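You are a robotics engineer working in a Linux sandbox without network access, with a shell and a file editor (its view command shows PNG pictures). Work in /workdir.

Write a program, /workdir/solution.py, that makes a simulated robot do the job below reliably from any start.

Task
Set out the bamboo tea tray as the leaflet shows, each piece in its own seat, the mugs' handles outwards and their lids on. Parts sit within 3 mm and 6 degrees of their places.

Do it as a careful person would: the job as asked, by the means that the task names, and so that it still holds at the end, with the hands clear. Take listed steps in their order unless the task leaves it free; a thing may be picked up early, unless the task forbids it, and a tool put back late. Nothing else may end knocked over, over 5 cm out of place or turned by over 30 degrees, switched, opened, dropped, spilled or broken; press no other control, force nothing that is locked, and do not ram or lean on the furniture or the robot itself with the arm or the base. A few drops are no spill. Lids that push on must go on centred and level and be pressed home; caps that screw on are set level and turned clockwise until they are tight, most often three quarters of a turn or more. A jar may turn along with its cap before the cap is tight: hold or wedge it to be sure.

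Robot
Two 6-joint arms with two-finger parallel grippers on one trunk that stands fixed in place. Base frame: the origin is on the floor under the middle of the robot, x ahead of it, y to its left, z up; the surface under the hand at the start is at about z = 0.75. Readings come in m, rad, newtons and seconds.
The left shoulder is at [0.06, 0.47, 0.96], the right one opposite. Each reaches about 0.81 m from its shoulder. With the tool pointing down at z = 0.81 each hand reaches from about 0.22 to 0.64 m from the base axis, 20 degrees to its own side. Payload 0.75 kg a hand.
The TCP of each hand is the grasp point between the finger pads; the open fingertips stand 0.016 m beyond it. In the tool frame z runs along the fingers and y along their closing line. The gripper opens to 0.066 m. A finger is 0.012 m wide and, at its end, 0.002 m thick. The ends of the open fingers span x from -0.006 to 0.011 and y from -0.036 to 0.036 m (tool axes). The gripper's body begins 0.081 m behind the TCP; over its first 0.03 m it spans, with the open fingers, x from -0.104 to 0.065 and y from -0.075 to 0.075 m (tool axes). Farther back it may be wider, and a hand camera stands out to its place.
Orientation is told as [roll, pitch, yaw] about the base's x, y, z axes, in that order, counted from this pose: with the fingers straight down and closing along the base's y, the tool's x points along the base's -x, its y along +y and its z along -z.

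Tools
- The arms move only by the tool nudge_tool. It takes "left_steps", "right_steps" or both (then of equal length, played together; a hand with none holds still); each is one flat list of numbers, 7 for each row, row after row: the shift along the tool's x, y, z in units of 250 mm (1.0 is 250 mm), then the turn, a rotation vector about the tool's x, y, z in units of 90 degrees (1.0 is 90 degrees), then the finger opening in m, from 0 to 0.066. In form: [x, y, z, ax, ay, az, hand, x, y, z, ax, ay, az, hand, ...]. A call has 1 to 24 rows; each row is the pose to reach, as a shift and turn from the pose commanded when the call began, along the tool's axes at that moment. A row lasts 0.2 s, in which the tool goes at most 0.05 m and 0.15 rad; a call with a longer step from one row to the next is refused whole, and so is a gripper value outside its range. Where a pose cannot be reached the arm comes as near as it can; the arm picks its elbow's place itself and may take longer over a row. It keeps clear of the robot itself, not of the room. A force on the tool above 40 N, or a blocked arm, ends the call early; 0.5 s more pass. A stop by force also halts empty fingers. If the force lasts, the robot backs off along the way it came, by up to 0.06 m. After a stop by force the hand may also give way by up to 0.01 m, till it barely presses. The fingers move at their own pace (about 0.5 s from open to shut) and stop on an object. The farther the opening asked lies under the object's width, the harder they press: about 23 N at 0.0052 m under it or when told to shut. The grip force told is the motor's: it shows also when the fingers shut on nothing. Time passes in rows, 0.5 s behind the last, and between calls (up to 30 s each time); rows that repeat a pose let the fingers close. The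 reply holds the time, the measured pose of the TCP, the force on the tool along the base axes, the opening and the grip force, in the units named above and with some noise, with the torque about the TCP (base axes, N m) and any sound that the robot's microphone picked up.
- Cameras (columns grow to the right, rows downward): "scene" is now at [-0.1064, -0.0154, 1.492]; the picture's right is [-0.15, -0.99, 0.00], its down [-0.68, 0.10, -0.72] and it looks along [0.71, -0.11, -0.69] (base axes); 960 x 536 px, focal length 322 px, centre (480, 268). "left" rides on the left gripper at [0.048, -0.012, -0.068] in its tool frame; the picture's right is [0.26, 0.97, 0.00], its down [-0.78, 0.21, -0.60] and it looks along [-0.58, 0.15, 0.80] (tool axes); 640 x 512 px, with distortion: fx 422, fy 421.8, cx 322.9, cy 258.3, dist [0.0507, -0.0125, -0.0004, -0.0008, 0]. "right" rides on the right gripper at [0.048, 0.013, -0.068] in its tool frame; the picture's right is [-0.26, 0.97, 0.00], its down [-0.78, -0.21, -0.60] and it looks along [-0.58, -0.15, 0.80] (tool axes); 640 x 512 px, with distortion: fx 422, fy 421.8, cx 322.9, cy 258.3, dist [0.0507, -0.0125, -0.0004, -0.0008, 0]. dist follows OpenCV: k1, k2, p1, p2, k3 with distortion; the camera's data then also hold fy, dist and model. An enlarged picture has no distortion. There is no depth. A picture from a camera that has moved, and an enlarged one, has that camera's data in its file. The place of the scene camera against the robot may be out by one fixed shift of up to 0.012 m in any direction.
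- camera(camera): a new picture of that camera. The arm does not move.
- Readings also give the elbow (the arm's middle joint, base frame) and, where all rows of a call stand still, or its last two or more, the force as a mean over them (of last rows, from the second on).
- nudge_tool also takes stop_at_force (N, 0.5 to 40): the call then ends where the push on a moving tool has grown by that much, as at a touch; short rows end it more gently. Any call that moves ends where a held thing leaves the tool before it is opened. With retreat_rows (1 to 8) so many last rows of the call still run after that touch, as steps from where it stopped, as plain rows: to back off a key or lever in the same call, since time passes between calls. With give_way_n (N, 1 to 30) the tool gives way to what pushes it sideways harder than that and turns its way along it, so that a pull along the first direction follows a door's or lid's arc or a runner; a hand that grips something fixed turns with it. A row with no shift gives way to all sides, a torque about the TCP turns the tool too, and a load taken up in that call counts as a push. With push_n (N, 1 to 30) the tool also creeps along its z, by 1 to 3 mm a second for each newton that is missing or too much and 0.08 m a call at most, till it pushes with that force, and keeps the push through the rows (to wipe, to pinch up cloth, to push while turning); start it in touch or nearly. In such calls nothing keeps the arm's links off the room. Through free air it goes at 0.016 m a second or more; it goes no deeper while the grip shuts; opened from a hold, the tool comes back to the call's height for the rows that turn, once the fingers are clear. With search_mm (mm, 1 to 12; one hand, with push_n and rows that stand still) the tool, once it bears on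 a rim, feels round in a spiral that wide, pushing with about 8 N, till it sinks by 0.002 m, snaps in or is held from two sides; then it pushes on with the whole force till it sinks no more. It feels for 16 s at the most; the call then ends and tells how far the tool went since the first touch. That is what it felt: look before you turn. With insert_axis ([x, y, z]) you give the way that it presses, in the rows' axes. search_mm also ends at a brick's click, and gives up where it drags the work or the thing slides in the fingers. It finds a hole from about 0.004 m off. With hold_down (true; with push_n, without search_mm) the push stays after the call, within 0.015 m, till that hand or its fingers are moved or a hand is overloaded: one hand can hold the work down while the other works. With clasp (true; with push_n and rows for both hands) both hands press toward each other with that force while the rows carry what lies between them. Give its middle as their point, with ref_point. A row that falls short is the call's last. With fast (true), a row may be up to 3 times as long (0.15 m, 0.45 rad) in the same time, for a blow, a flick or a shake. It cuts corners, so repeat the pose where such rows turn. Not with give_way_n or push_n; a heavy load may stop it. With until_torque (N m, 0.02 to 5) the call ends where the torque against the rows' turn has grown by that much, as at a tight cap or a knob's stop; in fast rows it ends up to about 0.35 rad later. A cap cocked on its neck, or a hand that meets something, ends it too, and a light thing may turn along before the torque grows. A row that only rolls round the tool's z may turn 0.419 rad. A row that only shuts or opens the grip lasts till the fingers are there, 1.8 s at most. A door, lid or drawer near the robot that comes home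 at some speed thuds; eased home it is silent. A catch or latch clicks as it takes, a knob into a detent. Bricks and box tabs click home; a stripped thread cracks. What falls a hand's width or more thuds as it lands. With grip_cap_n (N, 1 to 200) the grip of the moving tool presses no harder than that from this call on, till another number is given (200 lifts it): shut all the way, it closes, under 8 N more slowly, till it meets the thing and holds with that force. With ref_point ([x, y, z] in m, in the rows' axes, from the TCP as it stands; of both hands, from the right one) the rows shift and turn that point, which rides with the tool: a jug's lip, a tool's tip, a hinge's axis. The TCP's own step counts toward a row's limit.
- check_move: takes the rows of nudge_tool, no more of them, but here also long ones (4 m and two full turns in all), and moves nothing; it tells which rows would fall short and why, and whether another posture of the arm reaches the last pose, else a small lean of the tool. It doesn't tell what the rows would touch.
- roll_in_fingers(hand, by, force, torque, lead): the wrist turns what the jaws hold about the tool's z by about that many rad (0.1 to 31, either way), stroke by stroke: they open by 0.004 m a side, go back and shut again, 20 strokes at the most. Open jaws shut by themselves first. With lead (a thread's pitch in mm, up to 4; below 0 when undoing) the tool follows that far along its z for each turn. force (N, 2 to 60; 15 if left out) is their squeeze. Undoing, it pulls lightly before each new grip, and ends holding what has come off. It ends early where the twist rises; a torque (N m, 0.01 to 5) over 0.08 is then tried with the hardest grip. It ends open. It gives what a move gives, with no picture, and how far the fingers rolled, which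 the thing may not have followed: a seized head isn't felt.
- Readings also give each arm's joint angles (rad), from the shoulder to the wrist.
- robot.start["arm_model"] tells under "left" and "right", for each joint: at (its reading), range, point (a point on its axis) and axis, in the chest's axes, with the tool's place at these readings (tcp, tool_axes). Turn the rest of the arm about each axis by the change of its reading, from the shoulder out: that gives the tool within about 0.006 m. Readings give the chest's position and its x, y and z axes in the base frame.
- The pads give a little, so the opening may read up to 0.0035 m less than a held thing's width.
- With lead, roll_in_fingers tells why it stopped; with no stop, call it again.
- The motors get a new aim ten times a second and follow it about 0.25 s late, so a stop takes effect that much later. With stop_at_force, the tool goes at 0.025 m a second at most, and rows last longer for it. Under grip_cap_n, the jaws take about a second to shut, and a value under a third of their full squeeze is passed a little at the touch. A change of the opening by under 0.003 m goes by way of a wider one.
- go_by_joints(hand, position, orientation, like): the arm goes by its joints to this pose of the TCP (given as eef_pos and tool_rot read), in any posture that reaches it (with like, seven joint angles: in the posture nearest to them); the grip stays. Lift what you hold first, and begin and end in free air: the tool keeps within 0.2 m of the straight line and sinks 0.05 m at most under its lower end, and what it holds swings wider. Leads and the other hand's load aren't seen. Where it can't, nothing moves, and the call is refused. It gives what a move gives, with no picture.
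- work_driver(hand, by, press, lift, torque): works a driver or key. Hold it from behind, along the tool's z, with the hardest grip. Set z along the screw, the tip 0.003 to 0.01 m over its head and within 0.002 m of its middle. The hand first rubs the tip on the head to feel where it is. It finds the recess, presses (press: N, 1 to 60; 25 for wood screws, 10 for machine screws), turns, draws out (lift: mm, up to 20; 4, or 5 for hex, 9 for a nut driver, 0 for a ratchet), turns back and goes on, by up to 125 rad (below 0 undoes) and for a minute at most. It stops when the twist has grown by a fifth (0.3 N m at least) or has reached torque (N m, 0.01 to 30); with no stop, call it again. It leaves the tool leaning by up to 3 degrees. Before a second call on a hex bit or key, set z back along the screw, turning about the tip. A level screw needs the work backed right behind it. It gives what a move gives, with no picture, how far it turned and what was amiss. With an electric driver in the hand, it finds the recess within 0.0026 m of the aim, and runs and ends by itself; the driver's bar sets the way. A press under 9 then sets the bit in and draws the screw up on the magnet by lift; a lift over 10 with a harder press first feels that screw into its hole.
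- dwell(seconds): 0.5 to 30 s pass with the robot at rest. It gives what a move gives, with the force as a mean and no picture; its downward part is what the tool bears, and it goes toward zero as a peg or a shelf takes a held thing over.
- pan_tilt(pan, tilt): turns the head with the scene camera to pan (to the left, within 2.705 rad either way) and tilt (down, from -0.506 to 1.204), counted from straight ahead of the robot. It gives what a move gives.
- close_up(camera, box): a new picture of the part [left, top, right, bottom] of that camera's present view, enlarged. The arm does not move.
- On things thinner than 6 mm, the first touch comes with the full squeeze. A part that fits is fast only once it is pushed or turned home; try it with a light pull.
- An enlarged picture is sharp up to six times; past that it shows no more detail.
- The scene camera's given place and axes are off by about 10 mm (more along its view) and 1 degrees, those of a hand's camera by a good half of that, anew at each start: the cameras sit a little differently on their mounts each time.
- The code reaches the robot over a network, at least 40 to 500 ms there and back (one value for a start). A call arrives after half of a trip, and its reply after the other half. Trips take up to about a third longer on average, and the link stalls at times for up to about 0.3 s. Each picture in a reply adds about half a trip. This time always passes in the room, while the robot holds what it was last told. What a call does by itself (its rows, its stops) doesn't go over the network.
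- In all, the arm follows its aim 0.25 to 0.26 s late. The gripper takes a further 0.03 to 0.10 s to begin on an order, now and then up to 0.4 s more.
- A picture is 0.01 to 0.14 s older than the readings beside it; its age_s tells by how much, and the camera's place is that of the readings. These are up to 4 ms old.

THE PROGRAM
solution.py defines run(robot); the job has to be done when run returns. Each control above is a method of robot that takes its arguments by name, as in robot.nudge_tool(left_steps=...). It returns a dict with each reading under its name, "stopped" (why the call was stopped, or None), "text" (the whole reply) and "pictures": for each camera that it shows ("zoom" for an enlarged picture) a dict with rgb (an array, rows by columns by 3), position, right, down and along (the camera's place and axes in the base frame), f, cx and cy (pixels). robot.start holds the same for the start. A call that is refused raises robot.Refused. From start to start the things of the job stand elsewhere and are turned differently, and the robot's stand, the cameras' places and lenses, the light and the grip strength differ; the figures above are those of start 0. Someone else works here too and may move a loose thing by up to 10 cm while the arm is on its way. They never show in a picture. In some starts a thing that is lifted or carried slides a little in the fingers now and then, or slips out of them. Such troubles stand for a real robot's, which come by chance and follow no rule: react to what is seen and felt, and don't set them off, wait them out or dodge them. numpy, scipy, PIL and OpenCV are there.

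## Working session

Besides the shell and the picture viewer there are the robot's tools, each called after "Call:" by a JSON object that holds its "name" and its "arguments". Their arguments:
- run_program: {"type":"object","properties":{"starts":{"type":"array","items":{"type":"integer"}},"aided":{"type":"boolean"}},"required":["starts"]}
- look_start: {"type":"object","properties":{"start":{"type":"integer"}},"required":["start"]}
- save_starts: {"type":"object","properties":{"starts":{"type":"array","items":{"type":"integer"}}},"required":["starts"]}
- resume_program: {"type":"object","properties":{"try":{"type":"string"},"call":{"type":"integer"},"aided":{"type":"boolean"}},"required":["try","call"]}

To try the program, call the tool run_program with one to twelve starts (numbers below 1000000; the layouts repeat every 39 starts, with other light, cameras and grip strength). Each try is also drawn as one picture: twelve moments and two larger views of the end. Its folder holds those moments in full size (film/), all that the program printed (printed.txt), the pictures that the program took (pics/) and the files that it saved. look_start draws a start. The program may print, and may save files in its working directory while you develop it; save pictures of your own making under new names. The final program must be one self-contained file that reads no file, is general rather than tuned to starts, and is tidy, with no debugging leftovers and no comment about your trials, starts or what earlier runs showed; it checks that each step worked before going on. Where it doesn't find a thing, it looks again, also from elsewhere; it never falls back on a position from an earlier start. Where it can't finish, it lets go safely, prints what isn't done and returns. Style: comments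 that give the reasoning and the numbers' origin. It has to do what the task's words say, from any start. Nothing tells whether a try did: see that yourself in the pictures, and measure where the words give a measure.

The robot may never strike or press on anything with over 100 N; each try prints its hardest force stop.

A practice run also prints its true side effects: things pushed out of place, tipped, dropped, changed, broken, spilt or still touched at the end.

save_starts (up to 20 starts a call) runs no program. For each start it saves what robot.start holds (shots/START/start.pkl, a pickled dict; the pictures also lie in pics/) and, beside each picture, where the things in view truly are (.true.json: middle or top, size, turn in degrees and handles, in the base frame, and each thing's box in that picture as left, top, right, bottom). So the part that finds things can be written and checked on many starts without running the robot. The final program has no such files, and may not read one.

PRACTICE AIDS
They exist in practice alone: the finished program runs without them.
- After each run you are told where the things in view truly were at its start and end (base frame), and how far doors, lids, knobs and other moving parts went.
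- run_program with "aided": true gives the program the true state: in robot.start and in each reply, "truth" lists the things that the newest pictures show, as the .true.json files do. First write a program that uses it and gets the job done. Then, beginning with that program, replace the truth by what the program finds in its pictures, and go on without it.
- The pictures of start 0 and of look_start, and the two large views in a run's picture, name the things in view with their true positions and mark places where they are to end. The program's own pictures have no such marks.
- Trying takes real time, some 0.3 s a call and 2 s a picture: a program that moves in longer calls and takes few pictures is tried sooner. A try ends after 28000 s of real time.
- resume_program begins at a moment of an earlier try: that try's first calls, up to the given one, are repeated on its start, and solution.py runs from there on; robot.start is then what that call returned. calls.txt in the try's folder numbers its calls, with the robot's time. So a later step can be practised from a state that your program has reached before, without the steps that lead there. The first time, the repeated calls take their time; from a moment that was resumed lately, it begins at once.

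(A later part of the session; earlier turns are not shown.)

```bash
cd /workdir; ls -la . src exp tmp runs; cat src/a_geom.py
```

```text
.:
total 52
drwxr-xr-x 10 agent agent 4096 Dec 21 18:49 .
drwxr-xr-x 22 root  root  4096 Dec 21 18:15 ..
drwx------  3 agent agent 4096 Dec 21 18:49 .config
drwxr-xr-x  2 agent agent 4096 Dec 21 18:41 exp
drwxr-xr-x  2 agent agent 4096 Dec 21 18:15 pics
drwxr-xr-x 10 agent agent 4096 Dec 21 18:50 runs
drwxr-xr-x 22 agent agent 4096 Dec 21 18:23 shots
-rw-r--r--  1 agent agent 5902 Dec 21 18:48 solution.py
drwxr-xr-x  2 agent agent 4096 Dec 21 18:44 src
drwxr-xr-x  3 agent agent 4096 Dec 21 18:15 start0
drwxr-xr-x  2 agent agent 4096 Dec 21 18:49 tmp

exp:
total 40
drwxr-xr-x  2 agent agent 4096 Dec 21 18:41 .
drwxr-xr-x 10 agent agent 4096 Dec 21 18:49 ..
-rw-r--r--  1 agent agent 3661 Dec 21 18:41 ba.py
-rw-r--r--  1 agent agent 3396 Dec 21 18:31 base0.py
-rw-r--r--  1 agent agent  756 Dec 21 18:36 crop.py
-rw-r--r--  1 agent agent 1498 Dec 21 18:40 dev.py
-rw-r--r--  1 agent agent 2395 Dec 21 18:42 fit_tray.py
-rw-r--r--  1 agent agent  532 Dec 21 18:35 mont.py
-rw-r--r--  1 agent agent  346 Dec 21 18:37 rect.py
-rw-r--r--  1 agent agent 1731 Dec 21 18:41 shapes0.py

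runs:
total 40
drwxr-xr-x 10 agent agent 4096 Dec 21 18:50 .
drwxr-xr-x 10 agent agent 4096 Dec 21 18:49 ..
drwxr-xr-x  4 agent agent 4096 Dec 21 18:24 002_start0
drwxr-xr-x  4 agent agent 4096 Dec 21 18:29 003_start2
drwxr-xr-x  4 agent agent 4096 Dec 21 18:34 004_start18
drwxr-xr-x  4 agent agent 4096 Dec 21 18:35 004_start2
drwxr-xr-x  4 agent agent 4096 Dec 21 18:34 004_start9
drwxr-xr-x  4 agent agent 4096 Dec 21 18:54 005_start15
drwxr-xr-x  4 agent agent 4096 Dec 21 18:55 005_start2
drwxr-xr-x  4 agent agent 4096 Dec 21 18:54 005_start3

src:
total 40
drwxr-xr-x  2 agent agent  4096 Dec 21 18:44 .
drwxr-xr-x 10 agent agent  4096 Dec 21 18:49 ..
-rw-r--r--  1 agent agent  2637 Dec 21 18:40 a_geom.py
-rw-r--r--  1 agent agent  7161 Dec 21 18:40 c_mesh.py
-rw-r--r--  1 agent agent 13645 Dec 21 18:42 d_view.py
-rw-r--r--  1 agent agent  3718 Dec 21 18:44 e_kin.py

tmp:
total 11580
drwxr-xr-x  2 agent agent    4096 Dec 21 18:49 .
drwxr-xr-x 10 agent agent    4096 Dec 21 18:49 ..
-rw-r--r--  1 agent agent    2394 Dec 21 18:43 D.pkl
-rw-r--r--  1 agent agent   17056 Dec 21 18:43 H.pkl
-rw-r--r--  1 agent agent 3025064 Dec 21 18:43 a.png
-rw-r--r--  1 agent agent     689 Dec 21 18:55 a.py
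-rw-r--r--  1 agent agent 2264174 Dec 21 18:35 b.png
-rw-r--r--  1 agent agent 1988253 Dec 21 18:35 c.png
-rw-r--r--  1 agent agent 2292476 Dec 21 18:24 m0.png
-rw-r--r--  1 agent agent 2239306 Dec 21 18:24 m1.png
-rw-r--r--  1 agent agent     843 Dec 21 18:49 top.txt
import itertools

import cv2
import numpy as np
from scipy.spatial import Delaunay
from scipy.spatial.transform import Rotation

MM = 0.001
DEG = np.pi / 180
X, Y, Z = np.eye(3)
TABLE_Z = 0.75
SIDES = ("left", "right")


# --------------------------------------------------------------------------
# Rigid motions.  A pose is a 4x4 matrix; a twist is (turn, shift) in the base
# frame, so that a point p moves by turn x p + shift.
# --------------------------------------------------------------------------

def turn(vector):
    return cv2.Rodrigues(np.asarray(vector, float))[0]


def turn_vector(rot):
    return Rotation.from_matrix(rot).as_rotvec()


def turn_angle(a, b):
    """The angle between the orientations of two poses."""
    return float(np.arccos(np.clip((np.sum(a[:3, :3] * b[:3, :3]) - 1) / 2, -1, 1)))


def pose_of(rot=None, pos=None):
    pose = np.eye(4)
    if rot is not None:
        pose[:3, :3] = rot
    if pos is not None:
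        pose[:3, 3] = pos
    return pose


def inv(pose):
    out = np.zeros_like(pose)
    out[..., :3, :3] = np.swapaxes(pose[..., :3, :3], -1, -2)
    out[..., :3, 3] = -np.einsum("...ij,...j->...i", out[..., :3, :3], pose[..., :3, 3])
    out[..., 3, 3] = 1
    return out


def apply(pose, points):
    return points @ pose[:3, :3].T + pose[:3, 3]


def shifted(pose, shift):
    out = pose.copy()
    out[..., :3, 3] += shift
    return out


def small_pose(six):
    """The pose of a turn (first three numbers) and a shift (last three)."""
    return pose_of(turn(six[:3]), six[3:])


def six_of(pose):
    return np.concatenate([turn_vector(pose[:3, :3]), pose[:3, 3]])


def between(a, b, part):
    """The pose at that part of the straight way from a to b."""
    rot = a[:3, :3] @ turn(part * turn_vector(a[:3, :3].T @ b[:3, :3]))
    return pose_of(rot, a[:3, 3] + part * (b[:3, 3] - a[:3, 3]))


def skew(v):
    return np.array([[0, -v[2], v[1]], [v[2], 0, -v[0]], [-v[1], v[0], 0]])


def twist_map(pose):
    """Maps a small turn and shift along a pose's own axes to a base twist."""
    rot = pose[:3, :3]
    out = np.zeros((6, 6))
    out[:3, :3] = out[3:, 3:] = rot
    out[3:, :3] = skew(pose[:3, 3]) @ rot
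    return out


def unit(v):
    return v / (np.linalg.norm(v, axis=-1, keepdims=True) + 1e-12)


def wrapped(angle):
    return (angle + np.pi) % (2 * np.pi) - np.pi


def upright_turn(axis):
    """The least turn that brings an axis onto the vertical."""
    cross = np.cross(axis, Z)
    if np.linalg.norm(cross) < 1e-6:
        return np.eye(3) if axis[2] > 0 else turn(np.pi * X)
    return turn(unit(cross) * np.arccos(np.clip(axis[2], -1, 1)))
```

```bash
cd /workdir; cat src/c_mesh.py src/d_view.py
```

```text
# --------------------------------------------------------------------------
# Surfaces.  A patch is (corners, colour): a flat convex polygon in mm whose
# corners run counter-clockwise as seen from outside.
# --------------------------------------------------------------------------

def circle(x, y, radius, count=36):
    a = np.arange(count) * 2 * np.pi / count
    return np.column_stack([x + radius * np.cos(a), y + radius * np.sin(a)])


def oblong(x, y, size_x, size_y, corner=0.0):
    """A rectangle about (x, y), with rounded corners if asked."""
    points = []
    for k, (sx, sy) in enumerate([(1, 1), (-1, 1), (-1, -1), (1, -1)]):
        middle = np.array([x + sx * (size_x / 2 - corner), y + sy * (size_y / 2 - corner)])
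        for a in (k + np.linspace(0, 1, 5 if corner else 1)) * np.pi / 2:
            points.append(middle + corner * np.array([np.cos(a), np.sin(a)]))
    return np.array(points)


def at_height(outline, z):
    return np.column_stack([outline, np.full(len(outline), float(z))])


def lofted(rings, colour, capped=True):
    """The skin over a row of rings with equally many corners, lowest first."""
    patches = []
    for k, (low, high) in enumerate(zip(rings, rings[1:])):
        paint = colour[k] if isinstance(colour, list) else colour
        for i in range(len(low)):
            j = (i + 1) % len(low)
            patches.append((np.array([low[i], low[j], high[j], high[i]]), paint))
    if capped:
        ends = (colour[0], colour[-1]) if isinstance(colour, list) else (colour, colour)
        patches += [(rings[0][::-1], ends[0]), (rings[-1], ends[1])]
    return patches


def block(low, high, colour):
    low, high = np.array(low, float), np.array(high, float)
    outline = oblong(*(low + high)[:2] / 2, *(high - low)[:2])
    return lofted([at_height(outline, low[2]), at_height(outline, high[2])], colour)


def turned(profile, colour, count=36):
    """A solid of revolution; the (radius, z) profile runs from the foot over the top."""
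    return lofted([at_height(circle(0, 0, r, count), z) for r, z in profile], colour)


def encloses(outline, points):
    contour = outline.astype(np.float32)
    return np.array([cv2.pointPolygonTest(contour, (float(x), float(y)), False) > 0
                     for x, y in points])


def subdivided(outline, step):
    ends = np.roll(outline, -1, axis=0)
    return np.vstack([np.linspace(a, b, int(np.linalg.norm(b - a) / step) + 1, endpoint=False)
                      for a, b in zip(outline, ends)])


def flat_face(outline, holes, z, colour):
    """A level face with holes.  Rims are cut finely enough to be Delaunay edges."""
    points = np.vstack([outline] + holes)
    triangles = points[Delaunay(points).simplices]
    middles = triangles.mean(axis=1)
    keep = encloses(outline, middles)
    for hole in holes:
        keep &= ~encloses(hole, middles)
    return [(at_height(t, z), colour) for t in triangles[keep]]


def slab(outline, low, high, colour, pockets=(), step=20.0):
    """A plate with pockets, each an (outline, height of the floor)."""
    outline = subdivided(outline, step)
    pockets = [(subdivided(rim, step), floor) for rim, floor in pockets]
    patches = lofted([at_height(outline, low), at_height(outline, high)], colour, False)
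    patches += flat_face(outline, [rim for rim, _ in pockets], high, colour)
    patches += [(corners[::-1], colour) for corners, _ in flat_face(outline, [], low, colour)]
    for rim, floor in pockets:
        # Less light reaches into a pocket, and the less the deeper it is.
        dim = np.exp(-0.15 - 0.02 * (high - floor))
        paint = tuple(dim * c for c in colour)
        patches += lofted([at_height(rim, high), at_height(rim, floor)], paint, False)
        patches += flat_face(rim, [], floor, paint)
    return patches


def tube(path, radius, colour, count=14):
    """A round bar along a path in the x-z plane."""
    path = np.array(path, float)
    rings = []
    for (x, z), (tx, tz) in zip(path, unit(np.gradient(path, axis=0))):
        across = circle(0, 0, radius, count)
        rings.append([x, 0, z] + across[:, :1] * [tz, 0, -tx] + across[:, 1:] * Y)
    return lofted(rings, colour)


def moved(patches, rot=np.eye(3), shift=(0, 0, 0)):
    order = 1 if np.linalg.det(rot) > 0 else -1
    return [((corners @ rot.T + shift)[::order], colour) for corners, colour in patches]


class Mesh:
    """Triangles in metres, with the edges at which a picture can show a step."""

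    CREASE = np.cos(50 * DEG)

    def __init__(self, patches):
        corners, colours = [], []
        for polygon, colour in patches:
            for k in range(1, len(polygon) - 1):
                corners.append([polygon[0], polygon[k], polygon[k + 1]])
                colours.append(colour)
        corners = np.array(corners, float)
        normals = np.cross(corners[:, 1] - corners[:, 0], corners[:, 2] - corners[:, 0])
        areas = np.linalg.norm(normals, axis=1) / 2
        solid = areas > 1e-6
        self.areas = areas[solid] * MM ** 2
        self.normals = unit(normals[solid])
        self.colours = np.array(colours, float)[solid]
        points, index = np.unique(corners[solid].reshape(-1, 3).round(4) + 0.0, axis=0,
                                  return_inverse=True)
        self.points = points * MM
        self.triangles = index.reshape(-1, 3)
        self.middle = (self.points.min(axis=0) + self.points.max(axis=0)) / 2
        self.radius = np.linalg.norm(self.points - self.middle, axis=1).max()
        sides = {}
        for face, (a, b, c) in enumerate(self.triangles.tolist()):
            for pair in ((a, b), (b, c), (c, a)):
                sides.setdefault((min(pair), max(pair)), []).append(face)
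        shared = [(pair, faces) for pair, faces in sides.items() if len(faces) == 2]
        edges = np.array([pair for pair, _ in shared])
        faces = np.array([faces for _, faces in shared])
        bend = np.sum(self.normals[faces[:, 0]] * self.normals[faces[:, 1]], axis=1)
        repaint = np.any(self.colours[faces[:, 0]] != self.colours[faces[:, 1]], axis=1)
        keep = (bend < 0.9999) | repaint
        self.edges, self.edge_faces = edges[keep], faces[keep]
        self.creased = ((bend < self.CREASE) | repaint)[keep]

    def surface_points(self, spacing):
        """Points spread over the surface about that far apart."""
        rng = np.random.default_rng(0)
        count = int(6 * self.areas.sum() / spacing ** 2) + 50
        corners = self.points[self.triangles[rng.choice(len(self.areas), count,
                                                        p=self.areas / self.areas.sum())]]
        points = np.vstack([self.points,
                            np.einsum("nk,nkj->nj", rng.dirichlet([1, 1, 1], count), corners)])
        return points[np.unique(np.round(points / spacing), axis=0, return_index=True)[1]]


class Body:
    """A mesh at a pose.  `sway` maps a change of the estimated state to its twist."""

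    def __init__(self, name, mesh, pose=None, veil=False):
        self.name, self.mesh, self.veil = name, mesh, veil
        self.pose = np.eye(4) if pose is None else pose
        self.sway = None


# --------------------------------------------------------------------------
# Pictures: what the models should look like, and where their edges really are.
# --------------------------------------------------------------------------

class View:
    """An undistorted picture.  The pose's columns are its right, down and along."""

    def __init__(self, picture, camera):
        self.camera = camera
        axes = np.column_stack([picture["right"], picture["down"], picture["along"]])
        self.told = pose_of(Rotation.from_matrix(axes).as_matrix(), picture["position"])
        self.pose = self.told.copy()
        self.sway = None
        self.focal = float(picture["f"])
        self.centre = np.array([picture["cx"], picture["cy"]], float)
        rgb = np.ascontiguousarray(picture["rgb"])
        if picture.get("dist") is not None:
            lens = np.array([[self.focal, 0, self.centre[0]],
                             [0, picture.get("fy", self.focal), self.centre[1]], [0, 0, 1]])
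            ideal = lens.copy()
            ideal[1, 1] = self.focal
            rgb = cv2.undistort(rgb, lens, np.array(picture["dist"], float), None, ideal)
        else:
            self.centre -= 0.5  # told from the picture's corner; used from the first pixel's middle
        self.rgb = rgb
        self.size = np.array(rgb.shape[1::-1])
        self._soft = None

    @property
    def soft(self):
        if self._soft is None:
            self._soft = cv2.GaussianBlur(self.rgb.astype(np.float32), (0, 0), 0.7)
        return self._soft

    def local(self, points):
        return (points - self.pose[:3, 3]) @ self.pose[:3, :3]

    def pixels(self, points):
        local = self.local(points)
        return self.centre + self.focal * local[..., :2] / np.maximum(local[..., 2:], 1e-4)

    def rays(self, pixels):
        """The directions through pixels in the camera's axes, of depth one."""
        flat = (pixels - self.centre) / self.focal
        return np.concatenate([flat, np.ones(flat.shape[:-1] + (1,))], axis=-1)

    def on_level(self, pixels, z):
        rays = self.rays(np.asarray(pixels, float)) @ self.pose[:3, :3].T
        return self.pose[:3, 3] + rays * (z - self.pose[2, 3]) / rays[..., 2:]

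    def inside(self, pixels, border=0.0):
        return np.all((pixels >= border) & (pixels <= self.size - 1 - border), axis=-1)

    def sample(self, pixels, image=None):
        """Colours at an (n, m, 2) array of places."""
        return cv2.remap(self.soft if image is None else image, pixels.astype(np.float32), None,
                         cv2.INTER_LINEAR, borderMode=cv2.BORDER_REPLICATE)


class Sight:
    """The faces that a view has in front of it, ready for casting rays."""

    def __init__(self, view, bodies):
        self.view, self.bodies = view, bodies
        corners, owners, colours = [np.zeros((0, 3, 3))], [np.zeros(0, int)], [np.zeros((0, 3))]
        for index, body in enumerate(bodies):
            mesh = body.mesh
            middle = view.local(apply(body.pose, mesh.middle))
            if middle[2] > 1.5 * mesh.radius:
                spread = 1.6 * view.focal * mesh.radius / (middle[2] - mesh.radius)
                if not view.inside(view.centre + view.focal * middle[:2] / middle[2], -spread):
                    continue
            relative = inv(view.pose) @ body.pose
            local = apply(relative, mesh.points)[mesh.triangles]
            facing = np.sum(mesh.normals @ relative[:3, :3].T * local[:, 0], axis=1) < 0
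            facing &= local[:, :, 2].max(axis=1) > 0.004
            corners.append(local[facing])
            owners.append(np.full(facing.sum(), index))
            # The light comes from above: upright faces show about 0.6 of a level one.
            lit = 0.6 + 0.4 * np.maximum(mesh.normals[facing] @ body.pose[2, :3], -0.3)
            colours.append(mesh.colours[facing] * lit[:, None])
        self.corners, self.owners = np.vstack(corners), np.concatenate(owners)
        self.colours = np.vstack(colours)
        depth = self.corners[:, :, 2:]
        flat = view.centre + view.focal * self.corners[:, :, :2] / np.maximum(depth, 1e-4)
        near = depth.min(axis=1) < 0.002
        self.low = np.where(near, -1e9, flat.min(axis=1)).astype(np.float32)
        self.high = np.where(near, 1e9, flat.max(axis=1)).astype(np.float32)

    def cast(self, pixels):
        """Depth, owner (-1 for none) and expected colour of what each pixel shows."""
        depth = np.full(len(pixels), np.inf)
        owner = np.full(len(pixels), -1)
        colour = np.tile(np.array(COUNTER, float), (len(pixels), 1))
        flat = pixels.astype(np.float32)
        pairs = [np.zeros((2, 0), int)]
        for part in np.array_split(np.argsort(flat[:, 0]), len(flat) // 150 + 1):
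            if not len(part):
                continue
            faces = np.flatnonzero(np.all((self.low <= flat[part].max(axis=0))
                                          & (self.high >= flat[part].min(axis=0)), axis=1))
            u, v = flat[part, :1], flat[part, 1:]
            low, high = self.low[faces], self.high[faces]
            i, j = np.nonzero((u >= low[:, 0]) & (u <= high[:, 0])
                              & (v >= low[:, 1]) & (v <= high[:, 1]))
            pairs.append(np.array([part[i], faces[j]]))
        ray, face = np.hstack(pairs)
        way = self.view.rays(pixels)[ray]
        a, b, c = np.moveaxis(self.corners[face], 1, 0)
        bc = np.cross(b, c)
        parts = [np.einsum("ij,ij->i", way, side) for side in (bc, np.cross(c, a), np.cross(a, b))]
        hit = (parts[0] <= 0) & (parts[1] <= 0) & (parts[2] <= 0) & (sum(parts) < 0)
        far = np.einsum("ij,ij->i", a, bc)[hit] / sum(parts)[hit]
        order = np.argsort(-far)
        order = order[far[order] > 0.004]
        ray, face = ray[hit][order], face[hit][order]
        depth[ray], owner[ray], colour[ray] = far[order], self.owners[face], self.colours[face]
        return depth, owner, colour


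def outline_points(view, body, spacing, most):
    """Points along a body's creases and outlines, with their normals in the picture."""
    mesh = body.mesh
    eye = apply(inv(body.pose), view.pose[:3, 3])
    facing = np.sum(mesh.normals * (eye - mesh.points[mesh.triangles[:, 0]]), axis=1) > 0
    first, second = facing[mesh.edge_faces].T
    index = np.flatnonzero((first != second) | (mesh.creased & first))
    ends = apply(body.pose, mesh.points[mesh.edges[index]])
    ahead = view.local(ends)[:, :, 2].min(axis=1) > 0.012
    index, ends = index[ahead], ends[ahead]
    flat = view.pixels(ends)
    near = np.all((flat.max(axis=1) > 0) & (flat.min(axis=1) < view.size), axis=1)
    index, ends, flat = index[near], ends[near], flat[near]
    way = flat[:, 1] - flat[:, 0]
    length = np.minimum(np.linalg.norm(way, axis=1), view.size[0])
    total = np.cumsum(length)
    if not len(total):
        return np.zeros((0, 3)), np.zeros((0, 2)), index
    step = max(spacing, total[-1] / most)
    marks = np.arange(step / 2, total[-1], step)
    edge = np.searchsorted(total, marks)
    part = 1 - (total[edge] - marks) / length[edge]
    points = ends[edge, 0] + part[:, None] * (ends[edge, 1] - ends[edge, 0])
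    return points, unit(way[edge][:, ::-1] * [1, -1]), index[edge]


def brightness_and_hue(logs):
    """Splits log colours into brightness and two numbers that shade leaves alone."""
    return logs.mean(axis=-1), np.stack([(logs[..., 0] - logs[..., 2]) / 2 ** 0.5,
                                         (2 * logs[..., 1] - logs[..., 0] - logs[..., 2]) / 6 ** 0.5],
                                        axis=-1)


def log_colour(rgb):
    return np.log(np.maximum(rgb, 0) + 8.0)  # the offset calms the grain in dark places


class Edges:
    """The visible edge points of some bodies in one view."""

    def __init__(self, view, targets, bodies, spacing=5.0, most=500):
        self.view = view
        sight = Sight(view, bodies)
        found = [outline_points(view, body, spacing, most) for body in targets]
        points, normals, index = (np.concatenate(part) for part in zip(*found))
        target = np.concatenate([np.full(len(f[0]), k) for k, f in enumerate(found)])
        pixels = view.pixels(points)
        keep = np.flatnonzero(view.inside(pixels, 4))
        depth = view.local(points[keep])[:, 2]
        keep = keep[sight.cast(pixels[keep])[0] > depth - 0.7 * MM]
        offsets = 1.3 * normals[keep]
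        _, owner, colour = sight.cast(np.vstack([pixels[keep] - offsets, pixels[keep] + offsets]))
        veiled = np.array([body.veil for body in bodies] + [False])[owner].reshape(2, -1).any(axis=0)
        before, after = log_colour(colour).reshape(2, -1, 3)
        shown = ~veiled & (np.abs(after - before).max(axis=1) > 0.02)
        # Two like faces of one body, one behind the other, still part at an outline.
        shown |= ~veiled & (np.ptp(owner.reshape(2, -1), axis=0) != 0)
        keep = keep[shown]
        self.points, self.normals, self.pixels = points[keep], normals[keep], pixels[keep]
        self.target, self.index = target[keep], index[keep]
        self.step_light, self.step_hue = brightness_and_hue((after - before)[shown])

    def __len__(self):
        return len(self.points)

    def likeness(self, before, after, rows=slice(None)):
        """How well the step between two colours suits each edge's expected one (0 to 1)."""
        light, hue = brightness_and_hue(log_colour(after) - log_colour(before))
        want_light, want_hue = self.step_light[rows, None], self.step_hue[rows, None]
        wanted = np.linalg.norm(want_hue, axis=-1)
        strength = np.sqrt(light ** 2 + 2.5 * np.sum(hue ** 2, axis=-1))
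        # Blur and colour cast scale a change of hue, so its direction counts, not its size.
        along = np.sum(hue * unit(want_hue), axis=-1)
        stray = np.linalg.norm(hue - np.clip(along, 0.25 * wanted, 1.3 * wanted)[..., None]
                               * unit(want_hue), axis=-1)
        fit = 1 / (1 + (stray / (0.05 + 0.10 * wanted + 0.10 * np.abs(light))) ** 2)
        # Shadows can reverse a step in brightness, but seldom a large one.
        fit *= np.where(light * want_light < 0, 0.15 + 0.7 * np.exp(-np.abs(want_light) / 0.2)
                        + 0.5 * np.minimum(wanted, 0.5), 1.0).clip(0, 1)
        return fit * strength ** 2 / (strength ** 2 + 0.07 ** 2)

    def best_shift(self, rows, covariance):
        """The shift of some edge points in the picture that suits it best."""
        rows = rows[np.linspace(0, len(rows) - 1, min(len(rows), 110)).astype(int)]
        spread = np.sqrt(np.diag(covariance))
        reach = np.minimum(3 * spread + 2, 90)
        pitch = max(1.5, np.sqrt(reach.prod()) / 13)
        image = cv2.GaussianBlur(self.view.soft, (0, 0), 0.45 * pitch)
        axes = [np.arange(-(r // pitch), r // pitch + 1) * pitch for r in reach]
        shifts = np.stack(np.meshgrid(*axes), axis=-1).reshape(-1, 2)
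        places = self.pixels[rows, None] + shifts
        across = (0.8 + 0.7 * pitch) * self.normals[rows, None]
        score = self.likeness(self.view.sample(places - across, image),
                              self.view.sample(places + across, image), rows)
        score = np.where(self.view.inside(places), score, score.mean()).mean(axis=0)
        unlikely = np.sum(shifts @ np.linalg.inv(covariance + np.eye(2)) * shifts, axis=1)
        return shifts[np.argmax(score - 0.004 * unlikely)], pitch

    def search(self, shifts, reach):
        """Steps in colour along each normal: their offsets and their likeness, best first."""
        marks = np.arange(-reach - 3, reach + 3.1, 0.5)
        middle = self.pixels + shifts
        tangents = self.normals[:, ::-1] * [1, -1]
        line = middle[:, None] + marks[None, :, None] * self.normals[:, None]
        profile = sum(self.view.sample(line + k * tangents[:, None]) for k in (-1.5, 0, 1.5)) / 3
        slope = np.linalg.norm(profile[:, 2:] - profile[:, :-2], axis=-1)[:, 3:-3]
        like = self.likeness(profile[:, :-8], profile[:, 8:])[:, 1:-1]
        left, mid, right = slope[:, :-2], slope[:, 1:-1], slope[:, 2:]
        like *= (mid > left) & (mid >= right) & self.view.inside(line[:, 5:-5], 2)
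        # Sharpening draws a faint false step on both sides of each strong one.
        like *= np.minimum(1.6 * mid / (cv2.dilate(mid, np.ones((1, 15))) + 1e-6), 1) ** 3
        offsets = marks[5:-5] + 0.25 * (left - right) / np.minimum(left - 2 * mid + right, -1e-6)
        offsets += np.sum(shifts * self.normals, axis=1)[:, None]
        best = np.argsort(-like, axis=1)[:, :5]
        self.offsets = np.take_along_axis(offsets, best, axis=1)
        self.likes = np.take_along_axis(like, best, axis=1)

    def gradients(self, directions):
        """How far each point moves along a direction of the picture, per twist of its body."""
        local = self.view.local(self.points)
        flat = local[:, :2] / local[:, 2:]
        way = np.column_stack([directions, -np.sum(directions * flat, axis=1)])
        way = (way * self.view.focal / local[:, 2:]) @ self.view.pose[:3, :3].T
        return np.hstack([np.cross(self.points, way), way])

    def matches(self, expected, spread):
        """Each point's offset to its likeliest step, and the trust in it (0 to 1)."""
        weights = self.likes * np.exp(-0.5 * ((self.offsets - expected[:, None])
                                              / np.reshape(spread, (-1, 1))) ** 2)
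        best = np.argmax(weights, axis=1)
        rows = np.arange(len(best))
        top = weights[rows, best]
        return self.offsets[rows, best], top / (weights.sum(axis=1) + 0.25)
```

```bash
cd /workdir; cat src/e_kin.py; cat exp/base0.py exp/dev.py exp/shapes0.py
```

```text
# --------------------------------------------------------------------------
# The arms' geometry, from robot.start["arm_model"]: waist, shoulder, elbow,
# forearm roll, wrist pitch and wrist roll.  Here both arms count their angles
# alike; the left arm's readings have the opposite sign at three joints.
# --------------------------------------------------------------------------

SHOULDER = {"left": np.array([0.06, 0.47, 0.96]), "right": np.array([0.06, -0.47, 0.96])}
READING_SIGN = {"left": np.array([-1, 1, 1, -1, 1, -1]), "right": np.ones(6)}
UPPER_ARM = np.array([0.06, 0.0, 0.30])
FOREARM = 0.30
WRIST_TO_TCP = 0.1997
JOINT_LOW = np.array([-3.054, -1.815, 0.035, -3.054, -1.833, -3.054])
JOINT_HIGH = np.array([3.054, 1.222, 3.107, 3.054, 2.199, 3.054])
FINGERS_DOWN = np.diag([-1.0, 1.0, -1.0])  # the tool's axes at roll, pitch and yaw zero


def about(axis, angles):
    """Rotation matrices about the y (1) or z (2) axis for an array of angles."""
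    i, j = (axis + 1) % 3, (axis + 2) % 3
    out = np.zeros(np.shape(angles) + (3, 3))
    out[..., axis, axis] = 1
    out[..., i, i] = out[..., j, j] = np.cos(angles)
    out[..., j, i] = np.sin(angles)
    out[..., i, j] = -out[..., j, i]
    return out


def chain(side, joints):
    """The tool's pose, and each joint's axis and a point on it."""
    rot, place = np.eye(3), SHOULDER[side]
    axes, places = [], []
    links = (0 * Z, UPPER_ARM, FOREARM * Z, 0 * Z, 0 * Z, WRIST_TO_TCP * Z)
    for angle, axis, link in zip(joints, (2, 1, 1, 2, 1, 2), links):
        axes.append(rot[:, axis])
        places.append(place)
        rot = rot @ about(axis, angle)
        place = place + rot @ link
    return pose_of(rot, place), np.array(axes), np.array(places)


def joint_twists(axes, places):
    """The tool's twist for a turn of each joint (6 x 6)."""
    return np.vstack([axes.T, np.cross(places, axes).T])


def joints_for(side, poses):
    """Joint angles (elbow up, wrist bent down) for tool poses, and the reach to spare."""
    wrist = poses[..., :3, 3] - WRIST_TO_TCP * poses[..., :3, 2] - SHOULDER[side]
    waist = np.arctan2(wrist[..., 1], wrist[..., 0])
    span = np.linalg.norm(wrist, axis=-1)
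    upper, crank = np.linalg.norm(UPPER_ARM), np.arctan2(UPPER_ARM[0], UPPER_ARM[2])
    bend = np.arccos(np.clip((span ** 2 - upper ** 2 - FOREARM ** 2) / (2 * upper * FOREARM), -1, 1))
    shoulder = (np.arccos(wrist[..., 2] / span) - crank
                - np.arctan2(FOREARM * np.sin(bend), upper + FOREARM * np.cos(bend)))
    elbow = bend + crank
    rest = np.swapaxes(about(2, waist) @ about(1, shoulder + elbow), -1, -2) @ poses[..., :3, :3]
    joints = np.stack([waist, shoulder, elbow, np.arctan2(rest[..., 1, 2], rest[..., 0, 2]),
                       np.arccos(np.clip(rest[..., 2, 2], -1, 1)),
                       np.arctan2(rest[..., 2, 1], -rest[..., 2, 0])], axis=-1)
    return joints, upper + FOREARM - span


def weight_torques(tool, axes, places, load=0.0):
    """What the links' weight puts on each joint (N m); masses as on arms of this size."""
    elbow, wrist = places[2], places[3]
    masses = [(0.8, 0.35 * places[1] + 0.65 * elbow, 2), (0.75, 0.35 * elbow + 0.65 * wrist, 4),
              (0.7, tool[:3, 3] - 0.11 * tool[:3, 2] - 0.012 * tool[:3, 0], 6),
              (load, tool[:3, 3], 6)]
    torques = np.zeros(6)
    for mass, point, count in masses:
        arms = point - places[:count]
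        torques[:count] += 9.81 * mass * (axes[:count, 1] * arms[:, 0] - axes[:count, 0] * arms[:, 1])
    return torques


def read_pose(reading, side):
    rot = Rotation.from_euler("xyz", reading[side + "_tool_rot"]).as_matrix() @ FINGERS_DOWN
    return pose_of(rot, reading[side + "_eef_pos"])


import time, pickle, os, sys
import numpy as np, cv2
from scipy.spatial.transform import Rotation as Rot
DOWN = np.diag([-1.0, 1.0, -1.0])
def rv(v): return Rot.from_rotvec(v).as_matrix()
def logr(R): return Rot.from_matrix(R).as_rotvec()
def T_(R=None, p=None):
    T=np.eye(4)
    if R is not None: T[:3,:3]=R
    if p is not None: T[:3,3]=p
    return T
def rpy2R(r): return Rot.from_euler('xyz', r).as_matrix() @ DOWN
def R2rpy(R): return Rot.from_matrix(R @ DOWN).as_euler('xyz')
def Rx(a): return rv([a,0,0])
def Ry(a): return rv([0,a,0])
def Rz(a): return rv([0,0,a])
def fk(side,q):
    s = 1 if side=='right' else -1
    q0,q1,q2,q3,q4,q5=q
    p=np.array([0.06,-0.47*s,0.96]); R=Rz(s*q0)@Ry(q1)
    p=p+R@[0.06,0,0.3]; R=R@Ry(q2); p=p+R@[0,0,0.3]
    R=R@Rz(s*q3)@Ry(q4)@Rz(s*q5)
    return T_(R,p+R@[0,0,0.1997])
def q6(r,side): return np.array(r[side+'_joint angles'])[[0,1,3,4,5,6]]
def pose(r,side): return T_(rpy2R(r[side+'_tool_rot']), r[side+'_eef_pos'])
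class Log:
    def __init__(s,robot): s.r=robot; s.L=[('start',{},s.strip(robot.start),0)]
    def strip(s,r):
        d=dict(r); d['pictures']={k:{a:b for a,b in v.items() if a!='rgb'} for k,v in r.get('pictures',{}).items()}; return d
    def __call__(s,name,tag=None,**kw):
        t=time.time(); r=getattr(s.r,name)(**kw); s.L.append((name,dict(kw,tag=tag),s.strip(r),time.time()-t)); return r
    def save(s): pickle.dump(s.L,open('log.pkl','wb'))
class Arm:
    def __init__(s,log,side): s.log=log; s.side=side; s.cmd=None; s.w=0.066
    def joints(s,T):
        r=s.log('go_by_joints',hand=s.side,position=list(map(float,T[:3,3])),orientation=list(map(float,R2rpy(T[:3,:3]))),tag=T.copy()); s.cmd=T.copy(); return r
    def move(s,T,step=0.04,hold=0,w=None,**kw):
        if w is not None: s.w=w
        D=np.linalg.inv(s.cmd)@T; v=logr(D[:3,:3])
        n=int(max(1,np.ceil(max(np.linalg.norm(D[:3,3])/step,np.linalg.norm(v)/0.14))))
        rows=[list(D[:3,3]*i/n/0.25)+list(v*i/n/(np.pi/2))+[s.w] for i in list(range(1,n+1))+[n]*hold]
        r=s.log('nudge_tool',**{s.side+'_steps':[float(x) for x in sum(rows,[])]},tag=T.copy(),**kw); s.cmd=T.copy(); return r
def ik(side,T,flip=False):
    s = 1 if side=='right' else -1
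    w=T[:3,3]-0.1997*T[:3,2]-[0.06,-0.47*s,0.96]
    h=np.arctan2(w[1],w[0]); r=np.hypot(w[0],w[1]); d=np.hypot(r,w[2])
    a,b=np.hypot(.06,.3),.3; off=np.arctan2(.06,.3)
    c=(d*d-a*a-b*b)/(2*a*b)
    if abs(c)>1: return None
    e=np.arccos(c); q1=np.arctan2(r,w[2])-np.arctan2(b*np.sin(e),a+b*np.cos(e))-off; q2=e+off
    M=(Rz(h)@Ry(q1+q2)).T@T[:3,:3]
    q4=np.arccos(np.clip(M[2,2],-1,1)); q3=np.arctan2(M[1,2],M[0,2]); q5=np.arctan2(M[2,1],-M[2,0])
    return np.array([s*h,q1,q2,s*q3,q4,s*q5])
def proj(pic,P):
    d=np.asarray(P)-pic['position']; z=d@pic['along']
    return np.array([pic['cx']+pic['f']*(d@pic['right'])/z, pic['cy']+pic['f']*(d@pic['down'])/z])
def zoom(log,cam,pic,P,k,tag=None):
    h,w=pic['rgb'].shape[:2]; u,v=proj(pic,P); a,b=w/k/2,h/k/2
    u=np.clip(u,a,w-a); v=np.clip(v,b,h-b)
    return log('close_up',camera=cam,box=[int(u-a),int(v-b),int(u+a),int(v+b)],tag=tag)
def tool(p,yaw=0,tilt=0,az=0):
    return T_(Rz(az)@Ry(-tilt)@Rz(yaw-az)@DOWN,p)
def look(P,d,yaw,tilt=0,az=None,side='right'):
    T=tool([0,0,0],yaw,tilt,yaw if az is None else az)
    a=T[:3,:3]@[-0.58,-0.15 if side=='right' else 0.15,0.8]
    T[:3,3]=np.asarray(P)-a*d
    return T
import json,pickle,glob,os,sys,time
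def src(*names):
    for n in names: exec(compile(open('/workdir/src/'+n+'.py').read(),n,'exec'),globals())
def load(f):
    import cv2,numpy as np
    f=f[:-4] if f.endswith('.png') else f
    d=json.load(open(f+'.json')); d={k:np.array(v) if isinstance(v,list) else v for k,v in d.items()}; d['rgb']=cv2.imread(f+'.png')[...,::-1].copy(); return d
def draw(view,targets,bodies,k=1,gain=1.6,crop=None,spacing=3):
    im=(255*np.clip(view.rgb/255*gain,0,1)**0.8).astype(np.uint8)[...,::-1].copy()
    im=cv2.resize(im,None,fx=k,fy=k,interpolation=cv2.INTER_CUBIC)
    e=Edges(view,targets,bodies,spacing,3000)
    if len(e):
        e.search(np.zeros((len(e),2)),3); off,w=e.matches(np.zeros(len(e)),1.0)
        for p,ww in zip((e.pixels+0.5)*k-0.5,w): cv2.circle(im,(int(round(p[0])),int(round(p[1]))),0 if k<2 else 1,(0,255,0) if ww>0.35 else (255,0,255),-1)
        if crop:
            a=np.maximum((e.pixels.min(0)-crop)*k,0).astype(int); b=((e.pixels.max(0)+crop)*k).astype(int); im=im[a[1]:b[1],a[0]:b[0]]
    return im
def sheet(out,ims,W=1700):
    rows=[[]]
    for i in ims:
        if sum(j.shape[1] for j in rows[-1])+i.shape[1]>W and rows[-1]: rows.append([])
        rows[-1].append(i)
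    R=[]
    for r in rows:
        h=max(i.shape[0] for i in r); R.append(np.hstack([np.pad(i,((0,h-i.shape[0]),(0,2),(0,0))) for i in r]))
    w=max(r.shape[1] for r in R)
    cv2.imwrite(out,np.vstack([np.pad(r,((0,2),(0,w-r.shape[1]),(0,0))) for r in R]))
COUNTER=(64,56,42); BAMBOO=(128,103,60); MAT=(74,100,114); MAHOGANY=(100,52,34); WALNUT=(95,55,33); CHINA=(170,166,155); STEEL=(115,113,108)
D=dict(th=18,tc=12,mx=-65,my=95,mr=33.8,mz=11,ox=72,oy=0,osx=43.5,osy=155.5,oz=10,k1=90,k2=32,ky=-125,kr=16,kz=10,bx=66,by=128,bsx=83,bsy=69,bc=5,hx=25,hy=19,hr=7,
  s0=-113,s1=-35,s2=11.5,sy=24,sw=15,sn=8.5,sz=13,
  Rx=-15,Ry=-317,Rsx=310,Rsy=240,Rc=12,Lx=-10,Ly=317,Lsx=320,Lsy=240,
  rx=-130,ry=-317,rsx=30,rsy=186,rh=28,rc=5,rp=50,rr=7,dx=-55,dy1=-227,dy2=-277,dsx=46,dsy=14,dh=20,dc=2,dix=35,diy=5,
  p1=115,p2=15,p3=-145,psx=22,psy=24,ph=14,p1s=28,p1h=14,p0=-45)
def tray_p(D):
    g=type('g',(),D)
    P=[(circle(g.mx,s*g.my,g.mr),g.mz) for s in (1,-1)]+[(oblong(g.ox,g.oy,g.osx,g.osy),g.oz)]+[(circle(x,g.ky,g.kr,28),g.kz) for x in (g.k1,g.k2)]
    for s in (1,-1):
        P.append((np.array([(g.s0,-g.sn),(g.s1,-g.sn),(g.s1,-g.sw),(g.s2,-g.sw),(g.s2,g.sw),(g.s1,g.sw),(g.s1,g.sn),(g.s0,g.sn)])+[0,s*g.sy],g.sz))
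    return slab(oblong(0,0,240,340,g.tc),0,g.th,BAMBOO,P,19.3)+slab(oblong(g.bx,g.by,g.bsx,g.bsy,g.bc),g.th,40,BAMBOO,[(circle(g.bx+a*g.hx,g.by+b*g.hy,g.hr,20),19) for a in (1,-1) for b in (1,-1)],19.3)
def mats_p(D):
    g=type('g',(),D)
    p=slab(oblong(g.Rx,g.Ry,g.Rsx,g.Rsy,g.Rc),0,8,MAT,step=500)+slab(oblong(g.Lx,g.Ly,g.Lsx,g.Lsy,g.Rc),0,8,MAT,step=500)
    p+=slab(oblong(g.rx,g.ry,g.rsx,g.rsy,g.rc),8,g.rh,MAT,[(circle(g.rx,g.ry+k*g.rp,g.rr,20),9) for k in (-1.5,-.5,.5,1.5)],19.3)
    for y in (g.dy1,g.dy2): p+=slab(oblong(g.dx,y,g.dsx,g.dsy,g.dc),8,g.dh,MAT,[(oblong(g.dx,y,g.dix,g.diy),9)],9.3)
    for x,sx,h in ((g.p1,g.p1s,g.p1h),(g.p2,g.psx,g.ph),(g.p0,g.p1s,g.p1h),(g.p3,g.psx,g.ph)): p+=slab(oblong(x,g.Ly,sx,g.psy,1),8,h,MAT,step=500)
    return p
```

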